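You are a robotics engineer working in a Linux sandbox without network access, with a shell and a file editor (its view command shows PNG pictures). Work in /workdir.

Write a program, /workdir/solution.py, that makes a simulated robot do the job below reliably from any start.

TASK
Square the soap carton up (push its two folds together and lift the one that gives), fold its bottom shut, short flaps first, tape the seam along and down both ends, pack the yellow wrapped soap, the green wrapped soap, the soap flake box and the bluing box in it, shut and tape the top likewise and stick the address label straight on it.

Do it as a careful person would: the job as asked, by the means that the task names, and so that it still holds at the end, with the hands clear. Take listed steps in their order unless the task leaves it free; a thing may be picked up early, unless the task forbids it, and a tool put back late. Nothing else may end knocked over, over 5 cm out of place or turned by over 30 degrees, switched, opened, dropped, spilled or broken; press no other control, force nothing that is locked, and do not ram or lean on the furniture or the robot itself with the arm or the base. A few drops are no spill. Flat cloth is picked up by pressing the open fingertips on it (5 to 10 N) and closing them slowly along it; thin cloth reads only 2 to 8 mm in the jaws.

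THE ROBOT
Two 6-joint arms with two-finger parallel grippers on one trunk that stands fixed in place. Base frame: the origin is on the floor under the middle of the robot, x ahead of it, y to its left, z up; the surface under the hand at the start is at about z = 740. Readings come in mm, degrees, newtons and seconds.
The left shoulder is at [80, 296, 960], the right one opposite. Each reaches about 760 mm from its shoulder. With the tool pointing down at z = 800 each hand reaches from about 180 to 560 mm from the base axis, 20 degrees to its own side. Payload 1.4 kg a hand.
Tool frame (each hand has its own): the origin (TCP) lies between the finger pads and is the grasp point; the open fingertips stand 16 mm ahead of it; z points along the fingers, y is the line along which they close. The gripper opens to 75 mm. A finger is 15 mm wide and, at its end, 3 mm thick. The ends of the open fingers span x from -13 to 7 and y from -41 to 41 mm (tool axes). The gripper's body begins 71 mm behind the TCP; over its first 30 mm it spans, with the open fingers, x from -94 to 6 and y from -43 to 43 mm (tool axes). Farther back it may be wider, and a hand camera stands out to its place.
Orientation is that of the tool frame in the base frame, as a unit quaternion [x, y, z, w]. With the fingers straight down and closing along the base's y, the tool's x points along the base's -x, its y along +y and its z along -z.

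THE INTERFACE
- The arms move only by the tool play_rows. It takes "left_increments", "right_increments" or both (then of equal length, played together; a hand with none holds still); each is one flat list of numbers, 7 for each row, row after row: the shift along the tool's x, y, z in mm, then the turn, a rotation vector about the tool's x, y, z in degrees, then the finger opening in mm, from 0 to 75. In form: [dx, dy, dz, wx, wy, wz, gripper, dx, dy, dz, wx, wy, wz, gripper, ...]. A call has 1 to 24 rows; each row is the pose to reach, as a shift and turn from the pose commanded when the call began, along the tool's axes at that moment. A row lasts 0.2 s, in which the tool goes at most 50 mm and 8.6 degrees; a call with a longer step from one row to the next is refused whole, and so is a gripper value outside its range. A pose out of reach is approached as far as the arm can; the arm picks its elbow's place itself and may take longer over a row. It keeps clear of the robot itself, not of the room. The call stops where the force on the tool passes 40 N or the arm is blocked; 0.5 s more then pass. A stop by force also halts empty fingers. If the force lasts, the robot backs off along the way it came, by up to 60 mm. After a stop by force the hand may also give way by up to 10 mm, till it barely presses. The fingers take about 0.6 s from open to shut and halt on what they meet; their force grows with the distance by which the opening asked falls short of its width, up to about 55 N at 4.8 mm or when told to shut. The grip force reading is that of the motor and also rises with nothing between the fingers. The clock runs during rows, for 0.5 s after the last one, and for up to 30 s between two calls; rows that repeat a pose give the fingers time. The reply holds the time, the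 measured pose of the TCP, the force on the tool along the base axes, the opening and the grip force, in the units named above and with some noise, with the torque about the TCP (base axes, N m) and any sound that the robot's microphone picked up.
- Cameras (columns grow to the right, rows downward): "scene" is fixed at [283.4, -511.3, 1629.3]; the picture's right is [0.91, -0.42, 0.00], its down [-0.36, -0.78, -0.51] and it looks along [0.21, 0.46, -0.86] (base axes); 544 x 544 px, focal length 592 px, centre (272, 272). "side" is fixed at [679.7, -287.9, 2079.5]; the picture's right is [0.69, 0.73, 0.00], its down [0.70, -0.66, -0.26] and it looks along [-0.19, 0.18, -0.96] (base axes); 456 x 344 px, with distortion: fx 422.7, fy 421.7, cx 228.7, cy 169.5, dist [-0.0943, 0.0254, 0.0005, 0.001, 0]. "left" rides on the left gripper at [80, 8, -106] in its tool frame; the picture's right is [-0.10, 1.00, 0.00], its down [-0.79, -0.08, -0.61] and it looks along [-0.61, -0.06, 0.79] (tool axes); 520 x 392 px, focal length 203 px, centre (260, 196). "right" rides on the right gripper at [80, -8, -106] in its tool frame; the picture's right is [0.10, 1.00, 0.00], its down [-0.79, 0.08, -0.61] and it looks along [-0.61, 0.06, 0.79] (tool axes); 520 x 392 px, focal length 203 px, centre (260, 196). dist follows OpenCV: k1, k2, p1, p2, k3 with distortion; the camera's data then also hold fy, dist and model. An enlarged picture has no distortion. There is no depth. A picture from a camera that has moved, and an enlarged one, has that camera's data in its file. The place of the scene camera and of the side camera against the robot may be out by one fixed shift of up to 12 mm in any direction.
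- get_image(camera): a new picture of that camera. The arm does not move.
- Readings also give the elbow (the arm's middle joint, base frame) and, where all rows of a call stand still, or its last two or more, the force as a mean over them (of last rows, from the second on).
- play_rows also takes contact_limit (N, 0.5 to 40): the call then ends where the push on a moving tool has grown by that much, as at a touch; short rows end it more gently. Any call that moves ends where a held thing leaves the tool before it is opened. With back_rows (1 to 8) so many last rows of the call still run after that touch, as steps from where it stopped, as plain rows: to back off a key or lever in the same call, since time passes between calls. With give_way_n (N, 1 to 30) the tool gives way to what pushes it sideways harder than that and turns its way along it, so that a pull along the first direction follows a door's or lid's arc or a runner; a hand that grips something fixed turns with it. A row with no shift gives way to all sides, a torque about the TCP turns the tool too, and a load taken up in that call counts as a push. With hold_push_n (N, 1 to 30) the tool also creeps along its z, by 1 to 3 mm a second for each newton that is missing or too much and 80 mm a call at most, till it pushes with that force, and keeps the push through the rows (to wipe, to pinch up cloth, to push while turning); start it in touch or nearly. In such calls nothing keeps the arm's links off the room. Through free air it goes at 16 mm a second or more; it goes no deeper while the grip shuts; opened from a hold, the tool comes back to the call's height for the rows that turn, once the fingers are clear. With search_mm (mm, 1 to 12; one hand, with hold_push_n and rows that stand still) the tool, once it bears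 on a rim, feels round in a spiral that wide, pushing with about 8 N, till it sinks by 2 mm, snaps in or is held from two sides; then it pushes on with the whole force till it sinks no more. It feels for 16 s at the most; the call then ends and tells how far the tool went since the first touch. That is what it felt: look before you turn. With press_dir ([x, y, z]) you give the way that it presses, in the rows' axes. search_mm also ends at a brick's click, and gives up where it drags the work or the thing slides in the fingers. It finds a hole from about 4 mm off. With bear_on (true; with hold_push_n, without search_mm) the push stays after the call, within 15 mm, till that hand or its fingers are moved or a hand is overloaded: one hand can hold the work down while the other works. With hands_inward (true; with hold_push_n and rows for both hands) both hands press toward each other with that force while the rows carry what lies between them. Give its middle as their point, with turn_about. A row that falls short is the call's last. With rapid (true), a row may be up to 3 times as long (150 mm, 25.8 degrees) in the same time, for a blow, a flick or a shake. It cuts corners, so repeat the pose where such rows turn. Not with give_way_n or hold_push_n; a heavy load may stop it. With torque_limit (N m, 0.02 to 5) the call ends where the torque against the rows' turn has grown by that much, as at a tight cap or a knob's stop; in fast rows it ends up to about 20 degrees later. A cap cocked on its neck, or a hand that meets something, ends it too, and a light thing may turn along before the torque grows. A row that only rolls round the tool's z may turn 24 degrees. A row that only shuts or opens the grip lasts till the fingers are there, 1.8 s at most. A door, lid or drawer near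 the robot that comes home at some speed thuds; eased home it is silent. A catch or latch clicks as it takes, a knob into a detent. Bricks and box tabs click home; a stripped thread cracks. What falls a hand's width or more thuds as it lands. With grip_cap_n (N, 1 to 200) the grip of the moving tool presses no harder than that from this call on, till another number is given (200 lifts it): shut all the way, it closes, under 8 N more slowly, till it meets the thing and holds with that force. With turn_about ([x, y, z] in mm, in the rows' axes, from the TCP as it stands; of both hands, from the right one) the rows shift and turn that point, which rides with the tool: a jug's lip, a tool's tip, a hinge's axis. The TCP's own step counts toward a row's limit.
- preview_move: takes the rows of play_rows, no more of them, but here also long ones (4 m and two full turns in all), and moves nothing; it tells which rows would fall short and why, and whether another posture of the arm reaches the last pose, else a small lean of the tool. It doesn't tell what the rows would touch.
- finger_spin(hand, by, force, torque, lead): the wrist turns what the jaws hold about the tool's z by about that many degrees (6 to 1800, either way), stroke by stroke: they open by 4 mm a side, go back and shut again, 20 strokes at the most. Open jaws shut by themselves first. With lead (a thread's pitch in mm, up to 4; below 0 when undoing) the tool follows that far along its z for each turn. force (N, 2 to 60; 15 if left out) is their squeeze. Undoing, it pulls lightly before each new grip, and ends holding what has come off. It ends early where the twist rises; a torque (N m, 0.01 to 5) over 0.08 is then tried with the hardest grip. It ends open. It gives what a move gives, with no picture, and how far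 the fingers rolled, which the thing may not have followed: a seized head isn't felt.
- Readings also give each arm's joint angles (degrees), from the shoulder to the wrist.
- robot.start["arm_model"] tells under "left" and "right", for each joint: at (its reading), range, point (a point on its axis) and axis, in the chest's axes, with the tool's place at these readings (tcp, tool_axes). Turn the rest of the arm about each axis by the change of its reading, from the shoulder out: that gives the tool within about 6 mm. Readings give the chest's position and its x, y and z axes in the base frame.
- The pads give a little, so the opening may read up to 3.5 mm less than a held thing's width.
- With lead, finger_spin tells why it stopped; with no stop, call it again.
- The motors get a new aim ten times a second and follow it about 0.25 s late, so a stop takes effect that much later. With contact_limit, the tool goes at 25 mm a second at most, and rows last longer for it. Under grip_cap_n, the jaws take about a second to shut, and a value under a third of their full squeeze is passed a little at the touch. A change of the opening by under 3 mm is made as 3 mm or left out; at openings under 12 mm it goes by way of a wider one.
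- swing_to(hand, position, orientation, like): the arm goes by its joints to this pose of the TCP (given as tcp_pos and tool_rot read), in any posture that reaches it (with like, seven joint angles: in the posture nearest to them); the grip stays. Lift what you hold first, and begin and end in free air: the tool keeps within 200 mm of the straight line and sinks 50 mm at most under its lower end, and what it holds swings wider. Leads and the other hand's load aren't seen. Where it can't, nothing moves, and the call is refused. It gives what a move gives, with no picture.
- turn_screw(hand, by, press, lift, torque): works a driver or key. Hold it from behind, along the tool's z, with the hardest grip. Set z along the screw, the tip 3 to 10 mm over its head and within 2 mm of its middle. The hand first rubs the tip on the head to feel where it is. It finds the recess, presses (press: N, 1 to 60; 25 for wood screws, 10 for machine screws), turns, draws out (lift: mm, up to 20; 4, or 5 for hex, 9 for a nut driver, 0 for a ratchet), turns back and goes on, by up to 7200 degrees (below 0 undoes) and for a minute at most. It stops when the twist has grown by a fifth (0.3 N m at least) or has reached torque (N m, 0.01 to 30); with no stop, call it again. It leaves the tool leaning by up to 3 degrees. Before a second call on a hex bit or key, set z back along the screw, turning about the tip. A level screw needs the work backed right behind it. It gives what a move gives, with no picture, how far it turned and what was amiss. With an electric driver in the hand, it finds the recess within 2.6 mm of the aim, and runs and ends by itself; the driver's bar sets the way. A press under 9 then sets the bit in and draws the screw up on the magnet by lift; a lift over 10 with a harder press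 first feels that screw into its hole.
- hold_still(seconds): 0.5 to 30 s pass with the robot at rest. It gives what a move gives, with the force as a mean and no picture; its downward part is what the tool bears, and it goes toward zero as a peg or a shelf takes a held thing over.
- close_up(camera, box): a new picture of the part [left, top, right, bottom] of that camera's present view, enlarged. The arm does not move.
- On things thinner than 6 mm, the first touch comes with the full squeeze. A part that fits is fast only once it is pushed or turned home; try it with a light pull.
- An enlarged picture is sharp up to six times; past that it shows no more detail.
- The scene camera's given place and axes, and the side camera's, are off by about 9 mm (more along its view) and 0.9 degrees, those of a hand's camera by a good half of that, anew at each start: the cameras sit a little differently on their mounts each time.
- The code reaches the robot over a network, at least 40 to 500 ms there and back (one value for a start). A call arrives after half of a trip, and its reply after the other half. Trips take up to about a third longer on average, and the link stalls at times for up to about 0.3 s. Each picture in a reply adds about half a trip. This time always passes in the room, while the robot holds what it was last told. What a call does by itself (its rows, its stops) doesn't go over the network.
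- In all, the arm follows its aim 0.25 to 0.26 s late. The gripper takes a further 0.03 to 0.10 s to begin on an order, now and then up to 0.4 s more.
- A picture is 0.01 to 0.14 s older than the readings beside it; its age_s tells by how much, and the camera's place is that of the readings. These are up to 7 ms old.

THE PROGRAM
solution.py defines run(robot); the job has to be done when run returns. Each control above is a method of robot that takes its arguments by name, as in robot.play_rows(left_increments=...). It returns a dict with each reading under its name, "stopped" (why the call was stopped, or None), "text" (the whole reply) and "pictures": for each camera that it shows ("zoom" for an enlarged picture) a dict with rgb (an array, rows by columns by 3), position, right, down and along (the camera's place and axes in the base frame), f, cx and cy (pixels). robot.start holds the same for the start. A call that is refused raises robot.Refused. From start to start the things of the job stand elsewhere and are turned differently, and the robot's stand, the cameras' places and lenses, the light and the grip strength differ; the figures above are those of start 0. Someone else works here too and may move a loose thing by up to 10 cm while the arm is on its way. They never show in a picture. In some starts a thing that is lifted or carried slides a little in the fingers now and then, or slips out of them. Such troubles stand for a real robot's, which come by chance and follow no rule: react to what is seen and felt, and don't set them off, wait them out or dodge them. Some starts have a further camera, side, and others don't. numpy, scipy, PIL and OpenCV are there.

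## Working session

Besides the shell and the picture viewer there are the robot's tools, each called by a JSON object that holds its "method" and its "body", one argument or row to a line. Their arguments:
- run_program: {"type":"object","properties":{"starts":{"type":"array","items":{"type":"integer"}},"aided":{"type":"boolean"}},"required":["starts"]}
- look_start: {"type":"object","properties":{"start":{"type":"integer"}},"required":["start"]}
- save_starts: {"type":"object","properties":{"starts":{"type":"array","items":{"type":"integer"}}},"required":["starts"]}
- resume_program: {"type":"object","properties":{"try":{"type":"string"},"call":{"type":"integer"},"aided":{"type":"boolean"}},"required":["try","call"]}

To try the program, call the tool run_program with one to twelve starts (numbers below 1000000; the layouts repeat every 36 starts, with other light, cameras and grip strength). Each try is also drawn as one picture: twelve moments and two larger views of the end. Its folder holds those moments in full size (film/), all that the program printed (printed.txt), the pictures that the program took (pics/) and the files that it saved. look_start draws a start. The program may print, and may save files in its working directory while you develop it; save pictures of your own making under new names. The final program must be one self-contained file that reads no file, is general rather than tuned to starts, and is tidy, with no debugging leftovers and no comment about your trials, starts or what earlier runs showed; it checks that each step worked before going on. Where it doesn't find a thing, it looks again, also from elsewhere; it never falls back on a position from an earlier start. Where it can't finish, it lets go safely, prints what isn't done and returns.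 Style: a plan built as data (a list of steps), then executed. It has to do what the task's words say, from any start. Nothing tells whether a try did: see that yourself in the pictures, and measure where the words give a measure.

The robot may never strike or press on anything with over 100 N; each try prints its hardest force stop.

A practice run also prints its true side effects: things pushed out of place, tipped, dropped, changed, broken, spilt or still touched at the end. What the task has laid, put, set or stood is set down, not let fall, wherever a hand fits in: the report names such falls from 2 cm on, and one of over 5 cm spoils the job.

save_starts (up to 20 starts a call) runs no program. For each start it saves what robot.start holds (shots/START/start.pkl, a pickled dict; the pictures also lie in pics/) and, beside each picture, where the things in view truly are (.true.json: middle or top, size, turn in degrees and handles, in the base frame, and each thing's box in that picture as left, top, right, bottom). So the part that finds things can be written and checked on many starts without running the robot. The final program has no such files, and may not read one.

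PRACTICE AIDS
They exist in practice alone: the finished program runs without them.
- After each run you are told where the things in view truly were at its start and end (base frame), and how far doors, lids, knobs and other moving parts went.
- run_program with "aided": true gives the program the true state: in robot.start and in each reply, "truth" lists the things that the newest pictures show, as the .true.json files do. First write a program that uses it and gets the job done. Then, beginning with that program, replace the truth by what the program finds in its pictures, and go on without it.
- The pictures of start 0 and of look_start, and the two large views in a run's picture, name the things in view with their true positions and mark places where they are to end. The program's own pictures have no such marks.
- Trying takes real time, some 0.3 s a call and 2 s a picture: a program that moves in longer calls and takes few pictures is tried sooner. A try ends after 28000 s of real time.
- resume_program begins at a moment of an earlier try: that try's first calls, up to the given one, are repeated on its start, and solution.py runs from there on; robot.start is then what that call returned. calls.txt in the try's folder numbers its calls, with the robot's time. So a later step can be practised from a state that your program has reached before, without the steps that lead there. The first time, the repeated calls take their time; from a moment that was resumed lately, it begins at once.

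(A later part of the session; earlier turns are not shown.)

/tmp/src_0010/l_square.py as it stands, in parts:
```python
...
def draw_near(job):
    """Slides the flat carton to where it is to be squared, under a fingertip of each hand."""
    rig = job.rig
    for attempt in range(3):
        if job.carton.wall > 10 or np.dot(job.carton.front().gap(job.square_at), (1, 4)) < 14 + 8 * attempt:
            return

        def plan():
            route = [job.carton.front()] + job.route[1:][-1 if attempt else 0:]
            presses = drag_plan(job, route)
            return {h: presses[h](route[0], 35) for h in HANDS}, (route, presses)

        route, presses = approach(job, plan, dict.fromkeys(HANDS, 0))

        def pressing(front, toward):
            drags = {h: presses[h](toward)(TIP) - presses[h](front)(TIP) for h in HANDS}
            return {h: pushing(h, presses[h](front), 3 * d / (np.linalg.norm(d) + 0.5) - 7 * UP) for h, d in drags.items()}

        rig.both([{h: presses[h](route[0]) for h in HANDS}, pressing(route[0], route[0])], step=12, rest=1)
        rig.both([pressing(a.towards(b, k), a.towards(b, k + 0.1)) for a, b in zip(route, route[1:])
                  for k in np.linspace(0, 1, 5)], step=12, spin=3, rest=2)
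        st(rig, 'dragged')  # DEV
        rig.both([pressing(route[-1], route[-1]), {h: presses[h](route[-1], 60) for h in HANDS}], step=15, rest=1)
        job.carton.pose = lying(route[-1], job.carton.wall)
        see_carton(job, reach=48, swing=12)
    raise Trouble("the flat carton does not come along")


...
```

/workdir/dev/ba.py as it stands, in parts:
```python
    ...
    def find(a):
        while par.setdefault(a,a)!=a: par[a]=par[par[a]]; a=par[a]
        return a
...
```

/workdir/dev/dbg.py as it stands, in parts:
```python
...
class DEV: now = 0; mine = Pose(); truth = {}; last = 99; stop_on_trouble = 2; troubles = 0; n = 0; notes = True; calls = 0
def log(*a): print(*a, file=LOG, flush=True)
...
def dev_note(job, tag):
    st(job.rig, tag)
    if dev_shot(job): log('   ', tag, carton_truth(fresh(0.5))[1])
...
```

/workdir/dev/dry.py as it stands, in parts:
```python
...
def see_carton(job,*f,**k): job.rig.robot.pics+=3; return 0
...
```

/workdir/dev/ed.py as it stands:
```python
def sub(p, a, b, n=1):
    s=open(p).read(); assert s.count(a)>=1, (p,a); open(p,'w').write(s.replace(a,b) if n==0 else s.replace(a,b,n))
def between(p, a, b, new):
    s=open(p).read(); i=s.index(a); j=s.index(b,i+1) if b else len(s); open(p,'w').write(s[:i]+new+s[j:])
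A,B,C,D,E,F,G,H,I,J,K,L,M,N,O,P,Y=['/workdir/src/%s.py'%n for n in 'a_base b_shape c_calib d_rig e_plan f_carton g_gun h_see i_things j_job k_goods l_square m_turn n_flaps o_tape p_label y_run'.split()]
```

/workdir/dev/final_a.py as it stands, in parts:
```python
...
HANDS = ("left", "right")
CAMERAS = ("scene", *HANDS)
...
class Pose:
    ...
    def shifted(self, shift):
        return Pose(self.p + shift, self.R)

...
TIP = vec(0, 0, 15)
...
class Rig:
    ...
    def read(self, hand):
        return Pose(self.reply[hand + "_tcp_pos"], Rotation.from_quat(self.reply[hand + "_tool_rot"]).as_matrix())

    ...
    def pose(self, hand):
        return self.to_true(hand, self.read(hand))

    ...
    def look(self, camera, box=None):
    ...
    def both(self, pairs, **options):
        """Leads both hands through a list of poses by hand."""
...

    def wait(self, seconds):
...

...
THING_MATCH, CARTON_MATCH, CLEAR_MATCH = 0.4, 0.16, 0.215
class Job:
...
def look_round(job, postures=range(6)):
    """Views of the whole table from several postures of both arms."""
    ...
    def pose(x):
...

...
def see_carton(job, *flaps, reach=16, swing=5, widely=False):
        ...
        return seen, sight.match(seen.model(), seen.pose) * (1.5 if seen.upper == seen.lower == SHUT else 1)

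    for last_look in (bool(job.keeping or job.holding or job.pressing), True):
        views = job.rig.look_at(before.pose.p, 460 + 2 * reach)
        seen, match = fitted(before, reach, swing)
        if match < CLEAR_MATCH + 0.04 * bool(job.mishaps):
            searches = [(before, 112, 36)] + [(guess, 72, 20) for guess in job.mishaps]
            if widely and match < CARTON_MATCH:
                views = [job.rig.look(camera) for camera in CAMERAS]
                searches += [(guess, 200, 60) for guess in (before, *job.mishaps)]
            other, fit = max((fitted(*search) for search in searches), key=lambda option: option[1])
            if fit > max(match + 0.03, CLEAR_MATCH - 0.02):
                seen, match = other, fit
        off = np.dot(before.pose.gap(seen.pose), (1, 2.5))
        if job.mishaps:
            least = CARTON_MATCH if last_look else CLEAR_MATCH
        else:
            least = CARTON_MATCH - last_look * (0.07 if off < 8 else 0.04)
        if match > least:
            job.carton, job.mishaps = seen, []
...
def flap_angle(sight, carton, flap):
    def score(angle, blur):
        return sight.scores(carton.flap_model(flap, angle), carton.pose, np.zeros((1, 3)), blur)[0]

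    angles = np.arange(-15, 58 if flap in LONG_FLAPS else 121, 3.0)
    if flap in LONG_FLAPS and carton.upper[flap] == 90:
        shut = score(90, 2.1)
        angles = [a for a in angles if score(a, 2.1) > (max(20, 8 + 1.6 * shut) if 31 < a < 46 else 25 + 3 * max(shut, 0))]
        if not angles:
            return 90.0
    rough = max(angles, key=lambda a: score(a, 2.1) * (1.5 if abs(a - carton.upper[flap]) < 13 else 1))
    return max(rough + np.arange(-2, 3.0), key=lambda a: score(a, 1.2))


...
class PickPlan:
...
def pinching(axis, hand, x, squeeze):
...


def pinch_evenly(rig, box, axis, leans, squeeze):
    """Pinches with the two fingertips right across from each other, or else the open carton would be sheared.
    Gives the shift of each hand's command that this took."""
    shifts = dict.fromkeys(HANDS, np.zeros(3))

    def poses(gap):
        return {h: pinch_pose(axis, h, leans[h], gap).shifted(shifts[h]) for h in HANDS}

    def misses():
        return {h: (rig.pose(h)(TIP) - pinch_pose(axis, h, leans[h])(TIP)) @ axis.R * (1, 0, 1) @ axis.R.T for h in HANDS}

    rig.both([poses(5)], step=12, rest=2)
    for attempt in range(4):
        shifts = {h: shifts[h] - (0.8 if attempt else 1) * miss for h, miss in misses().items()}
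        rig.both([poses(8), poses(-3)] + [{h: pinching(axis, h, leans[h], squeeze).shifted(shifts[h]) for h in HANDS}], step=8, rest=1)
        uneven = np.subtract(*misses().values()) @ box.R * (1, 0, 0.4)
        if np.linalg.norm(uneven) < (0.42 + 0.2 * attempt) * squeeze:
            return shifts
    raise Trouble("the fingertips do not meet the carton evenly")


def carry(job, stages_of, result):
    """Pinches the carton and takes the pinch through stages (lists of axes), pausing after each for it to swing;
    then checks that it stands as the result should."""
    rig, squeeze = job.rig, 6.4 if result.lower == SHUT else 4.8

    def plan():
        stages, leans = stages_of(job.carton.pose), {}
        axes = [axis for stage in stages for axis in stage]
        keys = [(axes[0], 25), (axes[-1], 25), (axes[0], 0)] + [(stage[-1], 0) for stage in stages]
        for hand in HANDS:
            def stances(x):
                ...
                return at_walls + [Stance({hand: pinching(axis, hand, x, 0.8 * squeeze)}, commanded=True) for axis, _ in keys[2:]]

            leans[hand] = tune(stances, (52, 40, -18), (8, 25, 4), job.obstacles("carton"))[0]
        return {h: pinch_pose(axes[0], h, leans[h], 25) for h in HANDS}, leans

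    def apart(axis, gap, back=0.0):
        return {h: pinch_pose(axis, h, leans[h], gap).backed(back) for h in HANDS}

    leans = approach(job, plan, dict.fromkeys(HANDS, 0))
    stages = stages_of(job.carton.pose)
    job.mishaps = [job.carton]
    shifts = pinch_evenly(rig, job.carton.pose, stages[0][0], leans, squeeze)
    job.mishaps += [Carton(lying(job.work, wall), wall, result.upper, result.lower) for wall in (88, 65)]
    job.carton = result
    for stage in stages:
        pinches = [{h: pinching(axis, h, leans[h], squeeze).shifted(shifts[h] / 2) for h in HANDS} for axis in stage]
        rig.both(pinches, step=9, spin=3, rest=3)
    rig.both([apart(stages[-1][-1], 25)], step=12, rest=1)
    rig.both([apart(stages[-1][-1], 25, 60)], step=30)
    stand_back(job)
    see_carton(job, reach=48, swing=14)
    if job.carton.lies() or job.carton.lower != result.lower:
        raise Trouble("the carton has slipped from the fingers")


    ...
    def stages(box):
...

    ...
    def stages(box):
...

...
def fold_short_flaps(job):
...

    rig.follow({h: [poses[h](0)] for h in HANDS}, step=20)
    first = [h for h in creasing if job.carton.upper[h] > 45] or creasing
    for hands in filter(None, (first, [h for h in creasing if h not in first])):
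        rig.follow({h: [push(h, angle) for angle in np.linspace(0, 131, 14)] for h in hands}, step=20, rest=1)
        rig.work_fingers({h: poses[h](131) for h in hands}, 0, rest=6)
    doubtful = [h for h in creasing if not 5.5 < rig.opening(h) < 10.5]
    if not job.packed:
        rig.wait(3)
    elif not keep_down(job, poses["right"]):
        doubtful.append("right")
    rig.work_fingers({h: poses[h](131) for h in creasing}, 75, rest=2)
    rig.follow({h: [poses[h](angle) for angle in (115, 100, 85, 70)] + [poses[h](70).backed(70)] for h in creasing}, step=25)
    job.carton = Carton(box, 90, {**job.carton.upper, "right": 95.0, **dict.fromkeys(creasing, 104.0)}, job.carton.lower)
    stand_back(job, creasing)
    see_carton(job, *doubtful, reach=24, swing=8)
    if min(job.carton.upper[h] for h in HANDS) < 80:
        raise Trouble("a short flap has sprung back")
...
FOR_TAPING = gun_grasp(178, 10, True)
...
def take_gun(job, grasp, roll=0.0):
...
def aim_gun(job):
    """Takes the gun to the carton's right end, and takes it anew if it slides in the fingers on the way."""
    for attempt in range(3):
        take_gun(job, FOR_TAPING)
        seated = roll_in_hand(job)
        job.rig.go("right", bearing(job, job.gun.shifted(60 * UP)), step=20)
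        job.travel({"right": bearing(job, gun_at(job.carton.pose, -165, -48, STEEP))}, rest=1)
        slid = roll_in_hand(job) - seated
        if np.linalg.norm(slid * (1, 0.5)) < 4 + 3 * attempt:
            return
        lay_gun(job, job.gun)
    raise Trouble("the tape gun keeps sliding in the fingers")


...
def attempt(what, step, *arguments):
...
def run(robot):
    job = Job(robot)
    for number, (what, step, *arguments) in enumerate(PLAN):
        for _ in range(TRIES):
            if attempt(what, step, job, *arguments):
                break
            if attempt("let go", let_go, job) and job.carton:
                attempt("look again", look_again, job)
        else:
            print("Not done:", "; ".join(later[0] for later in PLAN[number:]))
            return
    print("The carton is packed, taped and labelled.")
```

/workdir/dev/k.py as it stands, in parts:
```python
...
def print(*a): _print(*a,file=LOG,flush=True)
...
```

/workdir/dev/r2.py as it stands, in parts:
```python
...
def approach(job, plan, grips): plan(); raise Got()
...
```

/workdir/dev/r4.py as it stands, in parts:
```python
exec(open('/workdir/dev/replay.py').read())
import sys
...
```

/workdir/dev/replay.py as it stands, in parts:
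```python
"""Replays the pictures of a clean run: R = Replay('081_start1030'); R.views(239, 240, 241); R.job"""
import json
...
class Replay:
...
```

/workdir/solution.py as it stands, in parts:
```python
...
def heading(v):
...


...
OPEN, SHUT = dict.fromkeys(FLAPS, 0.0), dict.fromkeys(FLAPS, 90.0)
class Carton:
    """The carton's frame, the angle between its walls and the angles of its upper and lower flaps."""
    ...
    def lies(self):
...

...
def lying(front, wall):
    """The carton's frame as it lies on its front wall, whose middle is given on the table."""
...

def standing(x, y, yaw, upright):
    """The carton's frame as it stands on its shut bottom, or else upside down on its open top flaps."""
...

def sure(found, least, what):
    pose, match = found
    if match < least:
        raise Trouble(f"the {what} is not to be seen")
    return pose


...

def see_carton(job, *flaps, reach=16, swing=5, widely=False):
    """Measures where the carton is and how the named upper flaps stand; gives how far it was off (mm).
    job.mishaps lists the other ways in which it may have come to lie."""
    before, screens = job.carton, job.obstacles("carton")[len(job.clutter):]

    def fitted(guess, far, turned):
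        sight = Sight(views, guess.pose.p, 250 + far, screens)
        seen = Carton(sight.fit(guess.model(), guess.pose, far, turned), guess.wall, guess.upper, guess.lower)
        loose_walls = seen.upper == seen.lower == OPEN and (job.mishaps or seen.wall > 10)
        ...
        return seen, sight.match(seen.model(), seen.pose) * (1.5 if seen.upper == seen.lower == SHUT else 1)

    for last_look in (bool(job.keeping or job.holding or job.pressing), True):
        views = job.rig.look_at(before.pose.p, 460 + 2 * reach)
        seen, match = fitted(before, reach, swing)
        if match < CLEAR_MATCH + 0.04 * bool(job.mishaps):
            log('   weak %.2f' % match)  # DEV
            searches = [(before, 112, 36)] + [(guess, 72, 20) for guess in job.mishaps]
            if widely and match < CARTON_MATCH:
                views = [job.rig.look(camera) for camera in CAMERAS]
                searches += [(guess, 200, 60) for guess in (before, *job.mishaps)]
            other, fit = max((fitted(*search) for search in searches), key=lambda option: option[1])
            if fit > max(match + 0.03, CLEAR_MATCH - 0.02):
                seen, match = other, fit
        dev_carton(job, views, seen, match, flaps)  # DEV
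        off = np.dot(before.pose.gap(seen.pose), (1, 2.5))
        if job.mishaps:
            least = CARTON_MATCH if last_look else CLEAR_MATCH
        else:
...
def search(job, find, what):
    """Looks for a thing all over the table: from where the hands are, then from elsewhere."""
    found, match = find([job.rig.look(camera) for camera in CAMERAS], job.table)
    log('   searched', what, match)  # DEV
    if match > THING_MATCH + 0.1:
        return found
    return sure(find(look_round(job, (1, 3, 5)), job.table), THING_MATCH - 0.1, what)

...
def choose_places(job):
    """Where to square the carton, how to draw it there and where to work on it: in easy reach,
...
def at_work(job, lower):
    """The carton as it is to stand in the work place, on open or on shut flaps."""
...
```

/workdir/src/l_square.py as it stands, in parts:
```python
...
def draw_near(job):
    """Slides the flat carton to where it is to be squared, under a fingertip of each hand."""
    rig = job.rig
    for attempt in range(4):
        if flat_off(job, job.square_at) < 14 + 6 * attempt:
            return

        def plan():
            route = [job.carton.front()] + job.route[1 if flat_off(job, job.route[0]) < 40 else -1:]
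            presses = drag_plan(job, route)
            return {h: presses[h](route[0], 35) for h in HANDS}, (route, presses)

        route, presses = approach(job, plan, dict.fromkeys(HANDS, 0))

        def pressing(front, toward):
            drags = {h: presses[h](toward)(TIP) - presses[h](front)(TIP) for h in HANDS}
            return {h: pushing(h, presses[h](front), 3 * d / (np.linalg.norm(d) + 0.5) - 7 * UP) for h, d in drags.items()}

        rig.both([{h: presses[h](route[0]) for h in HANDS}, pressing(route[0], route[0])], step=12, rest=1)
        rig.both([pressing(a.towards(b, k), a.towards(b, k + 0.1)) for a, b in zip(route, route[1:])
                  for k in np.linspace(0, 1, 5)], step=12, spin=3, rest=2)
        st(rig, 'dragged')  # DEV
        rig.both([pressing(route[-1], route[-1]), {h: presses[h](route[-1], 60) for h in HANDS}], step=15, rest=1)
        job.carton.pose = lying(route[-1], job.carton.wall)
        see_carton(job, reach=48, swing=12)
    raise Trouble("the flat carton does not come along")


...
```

View /workdir/runs/082_start1030/film.png

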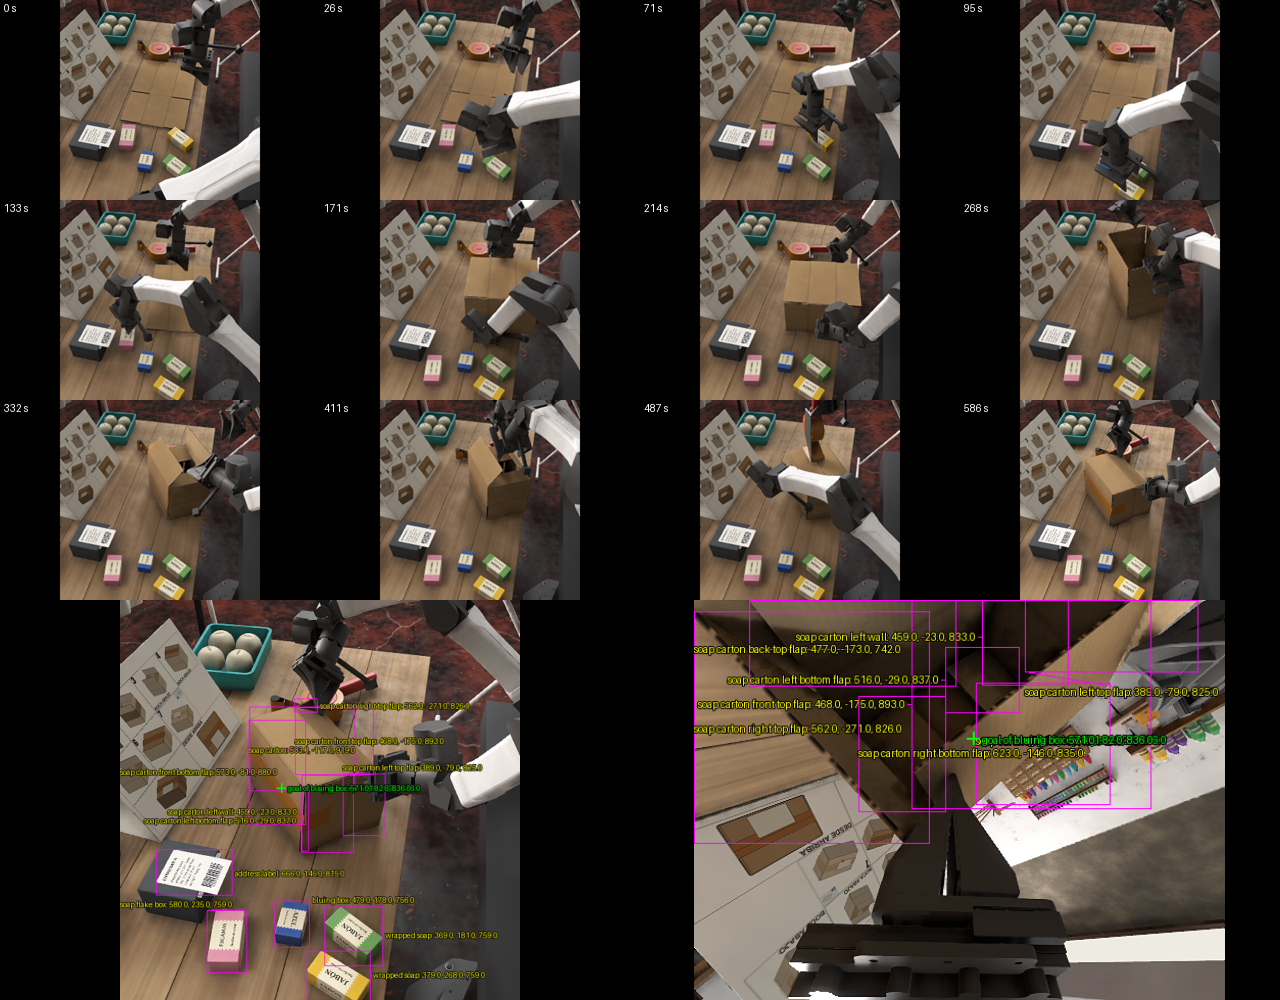

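```bash
cd /workdir; grep -n "mishaps" src/*.py | cut -c1-170; cat > /tmp/e.py <<'EOF'
exec(open('/workdir/dev/ed.py').read())
# slip of the pinch
sub(M, '''        rig.both([poses(8), poses(-3)] + [{h: pinching(axis, h, leans[h], squeeze).shifted(shifts[h]) for h in HANDS}], step=8, rest=1)
''', '''        rig.both([poses(8), poses(-3), squeezing(0.55)], step=8)
        rig.both([squeezing(1)], step=8, rest=1)
''')
sub(M, '''    def misses():
''', '''    def squeezing(share):
        return {h: pinching(axis, h, leans[h], share * squeeze).shifted(shifts[h]) for h in HANDS}

    def misses():
''')
sub(M, '''    leans = approach(job, plan, dict.fromkeys(HANDS, 0))
''', '''    def between_tips():
        return math.dist(*(rig.pose(h)(TIP) for h in HANDS))

    leans = approach(job, plan, dict.fromkeys(HANDS, 0))
''')
sub(M, '''    job.carton = result
    for stage in stages:
''', '''    job.carton, pinched = result, between_tips()
    for stage in stages:
''')
sub(M, '''        rig.both(pinches, step=9, spin=3, rest=3)
        dev_note(job, 'carry')  # DEV
    rig.both([apart(stages[-1][-1], 25)], step=12, rest=1)
    rig.both([apart(stages[-1][-1], 25, 60)], step=30)
''', '''        rig.both(pinches, step=9, spin=3, rest=6)
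        log('  between tips %.0f %.0f' % (pinched, between_tips()))  # DEV
        dev_note(job, 'carry')  # DEV
        if between_tips() < pinched - 20:
            break
    rig.both([apart(stage[-1], 25)], step=12, rest=1)
    rig.both([apart(stage[-1], 25, 60)], step=30)
''')
sub(M, '''pausing after each for it to swing;
    then checks that it stands as the result should."""''', '''pausing after each for it to swing
    and ending early if it has slipped out; then checks that it stands as the result should."""''')
# long flaps
sub(N, "    rig.wait(3)\n    dev_note(job, '72')", "    rig.wait(9 if job.packed else 3)\n    dev_note(job, '72')")
sub(J, "if 31 < a < 46 else", "if 31 < a < 49 else")
# gun
sub(O, '''    for attempt in range(3):
        take_gun(job, FOR_TAPING)''', '''    for attempt in range(4):
        take_gun(job, FOR_TAPING)''')
sub(O, "np.linalg.norm(slid * (1, 0.5)) < 4 + 3 * attempt", "np.linalg.norm(slid * (1, 0.6)) < 4 + attempt")
# seeing
sub(J, '''                views = [job.rig.look(camera) for camera in CAMERAS]
                searches''', '''                views = look_round(job, (3, 1)) if last_look else [job.rig.look(camera) for camera in CAMERAS]
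                searches''')
sub(J, "if fit > max(match + 0.03, CLEAR_MATCH - 0.02):", "if fit > max(match + 0.03, CLEAR_MATCH - 0.02) or fit > max(match + 0.06, CARTON_MATCH):")
sub(Y, "            if attempt(what, step, job, *arguments):", "            if not job.mishaps and attempt(what, step, job, *arguments):")
EOF
python3 /tmp/e.py; grep -h "^  carry [lr]" runs/080_start19*/log.txt | head -12 | cut -c1-150; sed -n 100,218p src/l_square.py
```

```text
src/j_job.py:21:        self.goods, self.packed, self.clutter, self.mishaps = {}, {}, [], []
src/j_job.py:117:    job.mishaps lists the other ways in which it may have come to lie."""
src/j_job.py:123:        loose_walls = seen.upper == seen.lower == OPEN and (job.mishaps or seen.wall > 10)
src/j_job.py:135:        if match < CLEAR_MATCH + 0.04 * bool(job.mishaps):
src/j_job.py:137:            searches = [(before, 112, 36)] + [(guess, 72, 20) for guess in job.mishaps]
src/j_job.py:140:                searches += [(guess, 200, 60) for guess in (before, *job.mishaps)]
src/j_job.py:146:        if job.mishaps:
src/j_job.py:151:            job.carton, job.mishaps = seen, []
src/l_square.py:191:    job.mishaps = [Carton(lying(front, wall), wall) for wall in (2, 20, 45, 70)]
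src/m_turn.py:61:    job.mishaps = [job.carton]
src/m_turn.py:64:    job.mishaps += [Carton(lying(job.work, wall), wall, result.upper, result.lower) for wall in (88, 65)]
src/n_flaps.py:204:        job.mishaps = [Carton(job.carton.pose, 90, {**job.carton.upper, **dict.fromkeys(LONG_FLAPS, 52.0)}, job.carton.lower)]
  carry l t=174 p [447.5 -68.4 959.5] err [  3.2  21.3 -21.3] [4.9 1.9 2.9] F [-3.9  5.8 -1. ] op 0.0 room 65
  carry r t=174 p [ 457.9 -335.7  961.7] err [  7.3 -20.3  -5. ] [-4.3 -1.4 -2.9] F [-2.5 -2.8 -2. ] op 0.0 room 27
  carry l t=178 p [357.3 -60.2 957. ] err [ -9.6  19.6 -29.8] [ 6.6  3.3 -0.3] F [-1.8  3.9 -3.6] op 0.0 room 33
  carry r t=178 p [ 508.5 -281.1  962.5] err [ 11.2 -17.8  -6.7] [-4.1 -4.3 -0.4] F [-2.4 -2.1 -1.7] op 0.0 room 7
  carry l t=181 p [347.9 -71.1 928.2] err [ -5.7  19.6 -19.4] [6.  2.  0.4] F [-1.8  4.7  3.5] op 0.0 room 31
  carry r t=181 p [ 498.9 -292.4  922.2] err [ 16.  -18.8  -5.5] [-4.2 -5.6 -0.7] F [ 7.8 -5.6  1.6] op 0.0 room 14
  carry l t=548 p [346.  -70.1 928.7] err [-15.9  22.8 -40.1] [ 8.7  4.5 -0.7] F [-3.5  2.7 -4.1] op 0.0 room 29
  carry r t=548 p [ 500.9 -286.1  934. ] err [ 19.9 -24.5  -9.6] [-5.1 -6.4 -0.7] F [ 1.8 -4.3 -2.4] op 0.0 room 8
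  carry l t=551 p [302.2 -98.4 912.1] err [-14.7  26.5 -35.9] [ 9.3  3.6 -1.5] F [-3.   3.6  1. ] op 0.0 room 21
  carry r t=551 p [ 454.2 -317.2  910.8] err [ 18.6 -22.4 -12.6] [-4.9 -6.5  0.2] F [ 6.9 -6.  -0.3] op 0.0 room 9
  carry l t=556 p [366.  -59.1 845. ] err [-14.7  27.  -35.4] [8.6 3.9 0.3] F [-2.6  5.5  1.2] op 0.0 room 31
  carry r t=556 p [ 518.9 -274.4  841. ] err [ 25.  -24.9  -6.7] [-5.2 -7.7 -0.6] F [ 7.1 -5.9  0.2] op 0.0 room 26
    choose_places(job)
    for _ in range(len(GOODS) + 2):
        names = [name for name in GOODS if in_way(job, name)]
        if not names:
            return
        shift_good(job, min(names, key=lambda name: PickPlan(job, name, "left").strain), False)
    raise Trouble("goods still lie in the way")


def gather_goods(job):
    """While the carton is still flat, fetches the goods that would be hard to reach beside the standing one."""
    job.zone, upright = needed_room(job), at_work(job, SHUT)
    for name in sorted(GOODS, key=lambda name: math.dist(job.goods[name].pose.p, arm_base("left"))):
        def hard():
            return in_way(job, name) or PickPlan(job, name, "left", carton=upright).strain > EASY

        worth_moving = hard() and loosen(job, name) < FEASIBLE and hard()
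        if in_way(job, name) or worth_moving and free_spot(job, name, PickPlan(job, name, "left").grasp, False):
            shift_good(job, name, False)


def drag_plan(job, route):
    """For each hand, its pose on the flat carton as a function of the carton's place and of a gap."""
    presses = {}
    for hand, middle in (("left", 25), ("right", -175)):
        def press(x, front, gap=0.0, middle=middle):
            point = front((limited(x[0], 105), middle + limited(x[1], 80), 11))
            return touching(leaning(front, *x[2:]), point, UP, gap)

        def stances(x):
            pressed = [Stance({hand: pushing(hand, press(x, front), (-2, 0, -7))}, commanded=True) for front in route[1:]]
            return pressed + [Stance({hand: press(x, front, gap)}, [span(front, (-137, 137), (-292, 122), (0, 10))])
                              for front in route for gap in (0, 35)]

        usual = (-10, 30, -5, 18, 0) if hand == "left" else (-10, 0, 0, -8, 0)
        x = tune(stances, usual, (40, 35, 12, 12, 30), job.obstacles("carton"), [(-70, 110, -30, -35 * SIDE[hand], 0)])[0]
        log('  drag', hand, x, round(DEV.strain, 1))  # DEV
        presses[hand] = functools.partial(press, x)
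    return presses


def flat_off(job, place):
    """How far the flat carton lies from a place; once it has opened, that no longer counts."""
    return np.dot(job.carton.front().gap(place), (1, 4)) * (job.carton.wall < 10)


def draw_near(job):
    """Slides the flat carton to where it is to be squared, under a fingertip of each hand."""
    rig = job.rig
    for attempt in range(4):
        if flat_off(job, job.square_at) < 14 + 6 * attempt:
            return

        def plan():
            route = [job.carton.front()] + job.route[1 if flat_off(job, job.route[0]) < 40 else -1:]
            presses = drag_plan(job, route)
            return {h: presses[h](route[0], 35) for h in HANDS}, (route, presses)

        route, presses = approach(job, plan, dict.fromkeys(HANDS, 0))

        def pressing(front, toward):
            drags = {h: presses[h](toward)(TIP) - presses[h](front)(TIP) for h in HANDS}
            return {h: pushing(h, presses[h](front), 3 * d / (np.linalg.norm(d) + 0.5) - 7 * UP) for h, d in drags.items()}

        rig.both([{h: presses[h](route[0]) for h in HANDS}, pressing(route[0], route[0])], step=12, rest=1)
        rig.both([pressing(a.towards(b, k), a.towards(b, k + 0.1)) for a, b in zip(route, route[1:])
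                  for k in np.linspace(0, 1, 5)], step=12, spin=3, rest=2)
        st(rig, 'dragged')  # DEV
        rig.both([pressing(route[-1], route[-1]), {h: presses[h](route[-1], 60) for h in HANDS}], step=15, rest=1)
        job.carton.pose = lying(route[-1], job.carton.wall)
        see_carton(job, reach=48, swing=12)
    raise Trouble("the flat carton does not come along")


def square_up(job):
    """Pushes the two folds together and lifts the right one, then leans the walls over so that they stay square."""
    rig = job.rig

    def plan():
        front, wall = job.carton.front(), job.carton.wall
        right = at_fold("right", front, -308, 50, 0) if wall < 10 else at_corner(front, wall, 0).shifted(front.R @ (0, -25, 25))
        return {"left": at_fold("left", front, 160 + max(0, wall - 60), 50, RAMP if wall < 60 else LOW_RAMP), "right": right}, None

    if flat_off(job, job.square_at) > 36:
        draw_near(job)
    approach(job, plan, dict.fromkeys(HANDS, 0))
    if flat_off(job, job.square_at) > 44:
        raise Trouble("the flat carton has been moved")
    front, start = job.carton.front(), job.carton.wall
    spin = corner_spin(rig, front)[0]
    left, right = (functools.partial(at_fold, hand, front) for hand in HANDS)
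    job.mishaps = [Carton(lying(front, wall), wall) for wall in (2, 20, 45, 70)]
    rig.both([{"left": left(135, 8, RAMP if start < 60 else LOW_RAMP),
               "right": right(-308, 20, 0) if start < 10 else at_corner(front, start, spin).shifted(front.R @ (0, -18, 6))}], step=20)
    if start < 10:
        rig.follow({"left": [left(128, 2, RAMP), left(122, 0, RAMP, (-6, -8)), left(122, 0, RAMP, (-7, -12))],
                    "right": [right(-297, 13, 0, (0, -2)), right(-290, 13, 0, (4, -1)), right(-290, 13, 0, (7, 0)),
                              right(-288, 36, 0, (8, 2))]}, step=8)
        rig.both([{"left": left(122, 0, RAMP, (-20, -12)), "right": right(-286, 36, 0, (22, 0))}], step=10, spin=3, rest=1)
    rising = []
    for wall in np.r_[np.arange(max(15, start), 100, 5), 100]:
        push = np.interp(wall, (10, 25, 45, 80, 100), (20, 13, 7, 6, 8)) * (1 if start < 10 else min(1, (wall - start + 4) / 14))
        rising.append({"left": left(124, 0, np.interp(wall, (55, 95), (RAMP, LOW_RAMP)), (-push * max(0, cos(wall)) - 1.5, -6)),
                       "right": at_corner(front, wall, spin, push, 2)})
    rig.both(rising, step=14, spin=4, rest=1)
    dev_note(job, 'square')  # DEV
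    job.carton = Carton(lying(front, 100), 100)
    rig.go("left", left(140, 16, LOW_RAMP), left(205, 110, LOW_RAMP))
    job.travel({"left": left(320, 190, -15)})
    rig.go("right", *[at_corner(front, wall, spin, 6, 1.8) for wall in np.linspace(105, 138, 7)], step=14)
    rig.wait(8)
    dev_note(job, 'over')  # DEV
    rig.go("right", *[at_corner(front, wall, spin, 3) for wall in np.linspace(138, 88, 8)],
           at_corner(front, 88, spin).shifted(front.R @ (0, -25, 30)), step=20)
    job.carton = Carton(lying(front, 88), 88)
    stand_back(job)
    see_carton(job, reach=32, swing=8)
    if abs(job.carton.wall - 90) > 9:
        raise Trouble("the carton has not come square")
```

```bash
cd /workdir; export OMP_NUM_THREADS=1 OPENBLAS_NUM_THREADS=1; (Q=1 timeout 500 python3 dev/dry.py 23 | tail -8) & 
cat > dev/r5.py <<'EOF'
exec(open('/workdir/dev/replay.py').read())
R = Replay('081_start1030'); job = R.job; choose_places(job); job.goods = {}; job.gun = None
inv = Carton(standing(*job.work.p[:2], 35, False), 90, SHUT, OPEN); result = at_work(job, SHUT)
job.mishaps = [inv] + [Carton(lying(job.work, wall), wall, result.upper, result.lower) for wall in (88, 65)]
views = R.views(252, 253, 254); job.rig.look = lambda c: views[CAMERAS.index(c)]
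job.rig.look_at = lambda *a, **k: views; stand_back = lambda *a: None; job.carton = result
print(see_carton(job, reach=32, swing=8, widely=True), job.carton.pose.p, job.carton.lies(), heading(job.carton.pose.R[:, 1]) - 90, job.carton.wall)
EOF
timeout 500 python3 dev/r5.py; wait; ./mkfinal; cp solution.py dev/final_b.py
```

```text
places [ 398. -102.  740.] 8.0 route 2 work [ 440. -175.  740.] cost 8.4 2.5
   weak 0.09
   weak 0.09
layout 23 sim 412 s, 62 pics, cpu 50 y* s* y g s b 
     slide bluin [620.  98.] ('left', [-37.0, 65.0])
unused attr angle 331
2796 solution.py
06:19:30
Traceback (most recent call last):
  File "/workdir/dev/r5.py", line 7, in <module>
    print(see_carton(job, reach=32, swing=8, widely=True), job.carton.pose.p, job.carton.lies(), heading(job.carton.pose.R[:, 1]) - 90, job.carton.wall)
          ~~~~~~~~~~^^^^^^^^^^^^^^^^^^^^^^^^^^^^^^^^^^^^^
  File "/workdir/src/j_job.py", line 139, in see_carton
    views = look_round(job, (3, 1)) if last_look else [job.rig.look(camera) for camera in CAMERAS]
            ~~~~~~~~~~^^^^^^^^^^^^^
  File "/workdir/src/j_job.py", line 67, in look_round
    job.travel({h: forward(h, SURVEY[h][k]) for h in HANDS}, {h: 75 for h in HANDS if h not in job.holding}, rest=2)
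    ~~~~~~~~~~^^^^^^^^^^^^^^^^^^^^^^^^^^^^^^^^^^^^^^^^^^^^^^^^^^^^^^^^^^^^^^^^^^^^^^^^^^^^^^^^^^^^^^^^^^^^^^^^^^^^^^
  File "/workdir/src/j_job.py", line 60, in travel
    travel(self.rig, goals, self.obstacles(), grips, **options)
    ~~~~~~^^^^^^^^^^^^^^^^^^^^^^^^^^^^^^^^^^^^^^^^^^^^^^^^^^^^^
  File "/workdir/src/e_plan.py", line 194, in travel
    rig.follow({h: [forward(h, q) for q in rows[h][1:]] for h in rows}, grips, step=49, spin=8.4, rest=rest)
    ~~~~~~~~~~^^^^^^^^^^^^^^^^^^^^^^^^^^^^^^^^^^^^^^^^^^^^^^^^^^^^^^^^^^^^^^^^^^^^^^^^^^^^^^^^^^^^^^^^^^^^^^
  File "/workdir/src/d_rig.py", line 118, in follow
    self.reply = self.robot.play_rows(**increments, **options)
                 ^^^^^^^^^^^^^^^^^^^^
AttributeError: 'Replay' object has no attribute 'play_rows'
```

```bash
cd /workdir; export OMP_NUM_THREADS=1 OPENBLAS_NUM_THREADS=1; cat > /tmp/e.py <<'EOF'
exec(open('/workdir/dev/ed.py').read())
sub(J, '''            if widely and match < CARTON_MATCH:
                views = look_round(job, (3, 1)) if last_look else [job.rig.look(camera) for camera in CAMERAS]
''', '''            if wide_look and match < CARTON_MATCH:
                views = wide_look(job)
''')
sub(J, "reach=16, swing=5, widely=False):", "reach=16, swing=5, wide_look=None):")
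sub(J, '''def sure(found''', '''def look_from_here(job):
    return [job.rig.look(camera) for camera in CAMERAS]


def look_from_elsewhere(job):
    return look_round(job, (1, 3, 5))


def sure(found''')
sub(J, "find([job.rig.look(camera) for camera in CAMERAS], job.table)", "find(look_from_here(job), job.table)")
sub(J, "sure(find(look_round(job, (1, 3, 5)), job.table)", "sure(find(look_from_elsewhere(job), job.table)")
sub(Y, '''    see_carton(job, reach=32, swing=8, widely=True)
''', '''    try:
        see_carton(job, reach=32, swing=8, wide_look=look_from_here)
    except Trouble:
        see_carton(job, reach=32, swing=8, wide_look=look_from_elsewhere)
''')
EOF
python3 /tmp/e.py; sed -i 's/widely=True/wide_look=look_from_here/' dev/r5.py; grep -n "widely" src/*.py dev/dry.py dev/dbg.py; (Q=1 timeout 500 python3 dev/dry.py 24 | tail -8) & 
timeout 500 python3 dev/r5.py; wait; ./mkfinal; cp solution.py dev/final_b.py
```

```text
places [ 398. -102.  740.] 8.0 route 2 work [ 440. -175.  740.] cost 8.4 2.5
   weak 0.09
layout 24 sim 371 s, 60 pics, cpu 43 y* y g s b 
     slide bluin [631. 233.] ('left', [-72.0, 19.0])
   weak 0.09
343.0697214042875 [ 522.5 -104.7  828.4] True 53.7914193084562 88
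unused attr angle 331
2807 solution.py
06:21:17
```

{"method": "run_program", "body": {
  "starts": [1031,1032,1033,1034,1035,1036,1037,1038,1039,1040,1041,1042]
}}

```text
start 1031: the program ran to its end; ended at 1267 s after 621 calls; force stops 0; side effects: none; picture: runs/083_start1031/film.png
truly, at the start (base frame, mm): wrapped soap middle [383.0, -46.0, 759.0], turned 17.0 degrees; soap carton inside top [391.0, -326.0, 828.0], turned -66.0 degrees; wrapped soap middle [435.0, 76.0, 759.0], turned -18.0 degrees; soap flake box middle [524.0, -40.0, 759.0], turned -93.0 degrees; bluing box middle [632.0, 101.0, 756.0], turned 37.0 degrees; address label middle [664.0, -23.0, 815.0], turned -90.0 degrees; soap carton left bottom flap middle [336.0, -313.0, 749.0], turned to 0.0 degrees (shut 90.0, open 0.0); soap carton left wall middle [417.0, -276.0, 749.0], turned to 2.0 degrees (shut 90.0, open 0.0); soap carton front bottom flap middle [346.0, -346.0, 742.0], turned to 0.0 degrees (shut 90.0, open 0.0); soap carton left top flap middle [499.0, -239.0, 749.0], turned to 0.0 degrees (shut 90.0, open 0.0); soap carton front top flap middle [517.0, -269.0, 742.0], turned to 0.0 degrees (shut 90.0, open 0.0); soap carton back bottom flap middle [416.0, -501.0, 752.0], turned to 0.0 degrees (shut 90.0, open 0.0); soap carton back wall middle [502.0, -462.0, 752.0], turned to 178.0 degrees (shut 90.0, open 0.0); soap carton back top flap middle [587.0, -424.0, 752.0], turned to 0.0 degrees (shut 90.0, open 0.0)
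truly, at the end (base frame, mm): soap carton middle [508.0, -137.0, 792.0], turned -55.0 degrees; wrapped soap middle [478.0, -180.0, 765.0], turned 127.0 degrees; soap carton inside top [437.0, -188.0, 748.0], turned -55.0 degrees; wrapped soap middle [420.0, -222.0, 765.0], turned 125.0 degrees; soap flake box middle [478.0, -182.0, 803.0], turned 126.0 degrees; bluing box middle [416.0, -222.0, 800.0], turned 127.0 degrees; address label middle [405.0, -215.0, 845.0], turned -145.0 degrees; soap carton back wall middle [367.0, -240.0, 792.0], turned to 90.9 degrees (shut 90.0, open 0.0); soap carton back top flap middle [403.0, -215.0, 843.0], turned to 90.1 degrees (shut 90.0, open 0.0); soap carton right top flap middle [483.0, -253.0, 839.0], turned to 89.8 degrees (shut 90.0, open 0.0); soap carton back bottom flap middle [403.0, -215.0, 742.0], turned to 90.0 degrees (shut 90.0, open 0.0); soap carton left top flap middle [392.0, -123.0, 828.0], turned to 104.9 degrees (shut 90.0, open 0.0); soap carton right wall middle [508.0, -288.0, 792.0], turned to 89.1 degrees (shut 90.0, open 0.0); soap carton front top flap middle [472.0, -162.0, 843.0], turned to 90.0 degrees (shut 90.0, open 0.0); soap carton left wall middle [367.0, -89.0, 792.0], turned to 89.1 degrees (shut 90.0, open 0.0); soap carton left bottom flap middle [392.0, -124.0, 751.0], turned to 97.8 degrees (shut 90.0, open 0.0)
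truly, parts that move: soap carton left bottom flap turns from 90 (shut) to 0 (open) degrees: 0 at the start, 0 to 172 on the way, 97.8 at the end; soap carton left wall turns from 90 (shut) to 0 (open) degrees: 2 at the start, 2 to 135 on the way, 89.1 at the end; soap carton front bottom flap turns from 90 (shut) to 0 (open) degrees: 0 at the start, 0 to 90.8 on the way, 90 at the end; soap carton left top flap turns from 90 (shut) to 0 (open) degrees: 0 at the start, 0 to 172 on the way, 104.9 at the end; soap carton front top flap turns from 90 (shut) to 0 (open) degrees: 0 at the start, -1.7 to 90 on the way, 90 at the end; soap carton back bottom flap turns from 90 (shut) to 0 (open) degrees: 0 at the start, -0.4 to 90.6 on the way, 90 at the end; soap carton back wall turns from 90 (shut) to 0 (open) degrees: 178 at the start, 45 to 178 on the way, 90.9 at the end; soap carton back top flap turns from 90 (shut) to 0 (open) degrees: 0 at the start, -1.3 to 90.3 on the way, 90.1 at the end
The carton is packed, taped and labelled.

start 1032: the program ran to its end; ended at 1247 s after 657 calls; force stops 0; side effects: none; picture: runs/083_start1032/film.png
truly, at the start (base frame, mm): soap carton middle [429.0, -124.0, 742.0], turned -71.0 degrees; wrapped soap middle [377.0, 59.0, 759.0], turned -18.0 degrees; soap carton inside top [387.0, -139.0, 828.0], turned -71.0 degrees; wrapped soap middle [456.0, 286.0, 759.0], turned -130.0 degrees; soap flake box middle [535.0, 134.0, 759.0], turned 178.0 degrees; bluing box middle [625.0, 258.0, 756.0], turned -101.0 degrees; address label middle [667.0, 89.0, 815.0], turned -65.0 degrees; soap carton left bottom flap middle [333.0, -121.0, 749.0], turned to 0.0 degrees (shut 90.0, open 0.0);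 soap carton front bottom flap middle [341.0, -155.0, 742.0], turned to 0.0 degrees (shut 90.0, open 0.0); soap carton left wall middle [418.0, -91.0, 749.0], turned to 2.0 degrees (shut 90.0, open 0.0); soap carton left top flap middle [502.0, -61.0, 749.0], turned to 0.0 degrees (shut 90.0, open 0.0); soap carton back bottom flap middle [397.0, -316.0, 752.0], turned to 0.0 degrees (shut 90.0, open 0.0); soap carton front top flap middle [518.0, -93.0, 742.0], turned to 0.0 degrees (shut 90.0, open 0.0); soap carton back wall middle [486.0, -285.0, 752.0], turned to 178.0 degrees (shut 90.0, open 0.0); soap carton right bottom flap middle [413.0, -348.0, 745.0], turned to -0.0 degrees (shut 90.0, open 0.0); soap carton right wall middle [497.0, -318.0, 745.0], turned to 2.0 degrees (shut 90.0, open 0.0)
truly, at the end (base frame, mm): wrapped soap middle [473.0, -156.0, 765.0], turned -53.0 degrees; soap carton inside top [433.0, -163.0, 748.0], turned -52.0 degrees; wrapped soap middle [414.0, -200.0, 765.0], turned -54.0 degrees; soap flake box middle [471.0, -155.0, 803.0], turned -53.0 degrees; bluing box middle [414.0, -197.0, 800.0], turned 128.0 degrees; address label middle [401.0, -192.0, 845.0], turned -142.0 degrees; soap carton back wall middle [365.0, -219.0, 792.0], turned to 91.0 degrees (shut 90.0, open 0.0); soap carton back top flap middle [400.0, -192.0, 843.0], turned to 90.1 degrees (shut 90.0, open 0.0); soap carton right top flap middle [481.0, -227.0, 839.0], turned to 89.8 degrees (shut 90.0, open 0.0); soap carton back bottom flap middle [400.0, -192.0, 742.0], turned to 90.0 degrees (shut 90.0, open 0.0); soap carton left top flap middle [385.0, -101.0, 828.0], turned to 104.8 degrees (shut 90.0, open 0.0); soap carton right wall middle [508.0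, -261.0, 792.0], turned to 89.0 degrees (shut 90.0, open 0.0); soap carton front top flap middle [467.0, -137.0, 843.0], turned to 90.0 degrees (shut 90.0, open 0.0); soap carton left wall middle [359.0, -68.0, 792.0], turned to 89.0 degrees (shut 90.0, open 0.0); soap carton left bottom flap middle [385.0, -102.0, 751.0], turned to 97.7 degrees (shut 90.0, open 0.0); soap carton front bottom flap middle [467.0, -137.0, 742.0], turned to 90.0 degrees (shut 90.0, open 0.0)
truly, parts that move: soap carton left bottom flap turns from 90 (shut) to 0 (open) degrees: 0 at the start, 0 to 172 on the way, 97.7 at the end; soap carton front bottom flap turns from 90 (shut) to 0 (open) degrees: 0 at the start, -0.2 to 90.8 on the way, 90 at the end; soap carton left wall turns from 90 (shut) to 0 (open) degrees: 2 at the start, 2 to 134.8 on the way, 89 at the end; soap carton left top flap turns from 90 (shut) to 0 (open) degrees: 0 at the start, 0 to 172 on the way, 104.8 at the end; soap carton back bottom flap turns from 90 (shut) to 0 (open) degrees: 0 at the start, -0.5 to 90.8 on the way, 90 at the end; soap carton front top flap turns from 90 (shut) to 0 (open) degrees: 0 at the start, -0.2 to 90.1 on the way, 90 at the end; soap carton back wall turns from 90 (shut) to 0 (open) degrees: 178 at the start, 45.2 to 178 on the way, 91 at the end; soap carton right bottom flap turns from 90 (shut) to 0 (open) degrees: -0 at the start, -0 to 172 on the way, 89.7 at the end
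turn it upright: the carton has slipped from the fingers
pack the soap flake box: stopped: stopped in row 4 (left hand): the held thing left the tool; the commanded pose is now the measured one
The carton is packed, taped and labelled.

start 1033: the program ran to its end; ended at 1188 s after 621 calls; force stops 0; side effects: none; picture: runs/083_start1033/film.png
truly, at the start (base frame, mm): soap carton middle [473.0, -199.0, 742.0], turned -78.0 degrees; wrapped soap middle [420.0, 21.0, 759.0], turned -176.0 degrees; soap carton inside top [429.0, -208.0, 828.0], turned -78.0 degrees; wrapped soap middle [438.0, 186.0, 759.0], turned -104.0 degrees; soap flake box middle [554.0, 53.0, 759.0], turned -1.0 degrees; bluing box middle [579.0, 229.0, 756.0], turned -71.0 degrees; address label middle [700.0, 101.0, 815.0], turned -97.0 degrees; soap carton left bottom flap middle [378.0, -183.0, 749.0], turned to 0.0 degrees (shut 90.0, open 0.0); soap carton front bottom flap middle [381.0, -218.0, 742.0], turned to 0.0 degrees (shut 90.0, open 0.0); soap carton left wall middle [466.0, -164.0, 749.0], turned to 2.0 degrees (shut 90.0, open 0.0); soap carton left top flap middle [554.0, -146.0, 749.0], turned to 0.0 degrees (shut 90.0, open 0.0); soap carton front top flap middle [565.0, -180.0, 742.0], turned to 0.0 degrees (shut 90.0, open 0.0); soap carton back bottom flap middle [416.0, -384.0, 752.0], turned to 0.0 degrees (shut 90.0, open 0.0); soap carton back wall middle [508.0, -365.0, 752.0], turned to 178.0 degrees (shut 90.0, open 0.0); soap carton back top flap middle [600.0, -346.0, 752.0], turned to 0.0 degrees (shut 90.0, open 0.0)
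truly, at the end (base frame, mm): soap carton middle [518.0, -162.0, 792.0], turned -59.0 degrees; wrapped soap middle [478.0, -202.0, 765.0], turned -58.0 degrees; soap carton inside top [444.0, -207.0, 748.0], turned -59.0 degrees; wrapped soap middle [421.0, -239.0, 765.0], turned 120.0 degrees; soap flake box middle [484.0, -204.0, 803.0], turned 118.0 degrees; bluing box middle [419.0, -238.0, 800.0], turned 121.0 degrees; address label middle [409.0, -228.0, 846.0], turned -149.0 degrees; soap carton back wall middle [370.0, -252.0, 792.0], turned to 89.9 degrees (shut 90.0, open 0.0); soap carton back top flap middle [406.0, -229.0, 843.0], turned to 90.1 degrees (shut 90.0, open 0.0); soap carton right top flap middle [485.0, -274.0, 839.0], turned to 89.8 degrees (shut 90.0, open 0.0); soap carton back bottom flap middle [406.0, -229.0, 742.0], turned to 90.0 degrees (shut 90.0, open 0.0); soap carton left top flap middle [402.0, -138.0, 828.0], turned to 104.9 degrees (shut 90.0, open 0.0); soap carton right wall middle [507.0, -311.0, 792.0], turned to 90.1 degrees (shut 90.0, open 0.0); soap carton front top flap middle [481.0, -184.0, 843.0], turned to 90.0 degrees (shut 90.0, open 0.0); soap carton left wall middle [380.0, -103.0, 792.0], turned to 90.1 degrees (shut 90.0, open 0.0); soap carton left bottom flap middle [403.0, -139.0, 752.0], turned to 97.9 degrees (shut 90.0, open 0.0)
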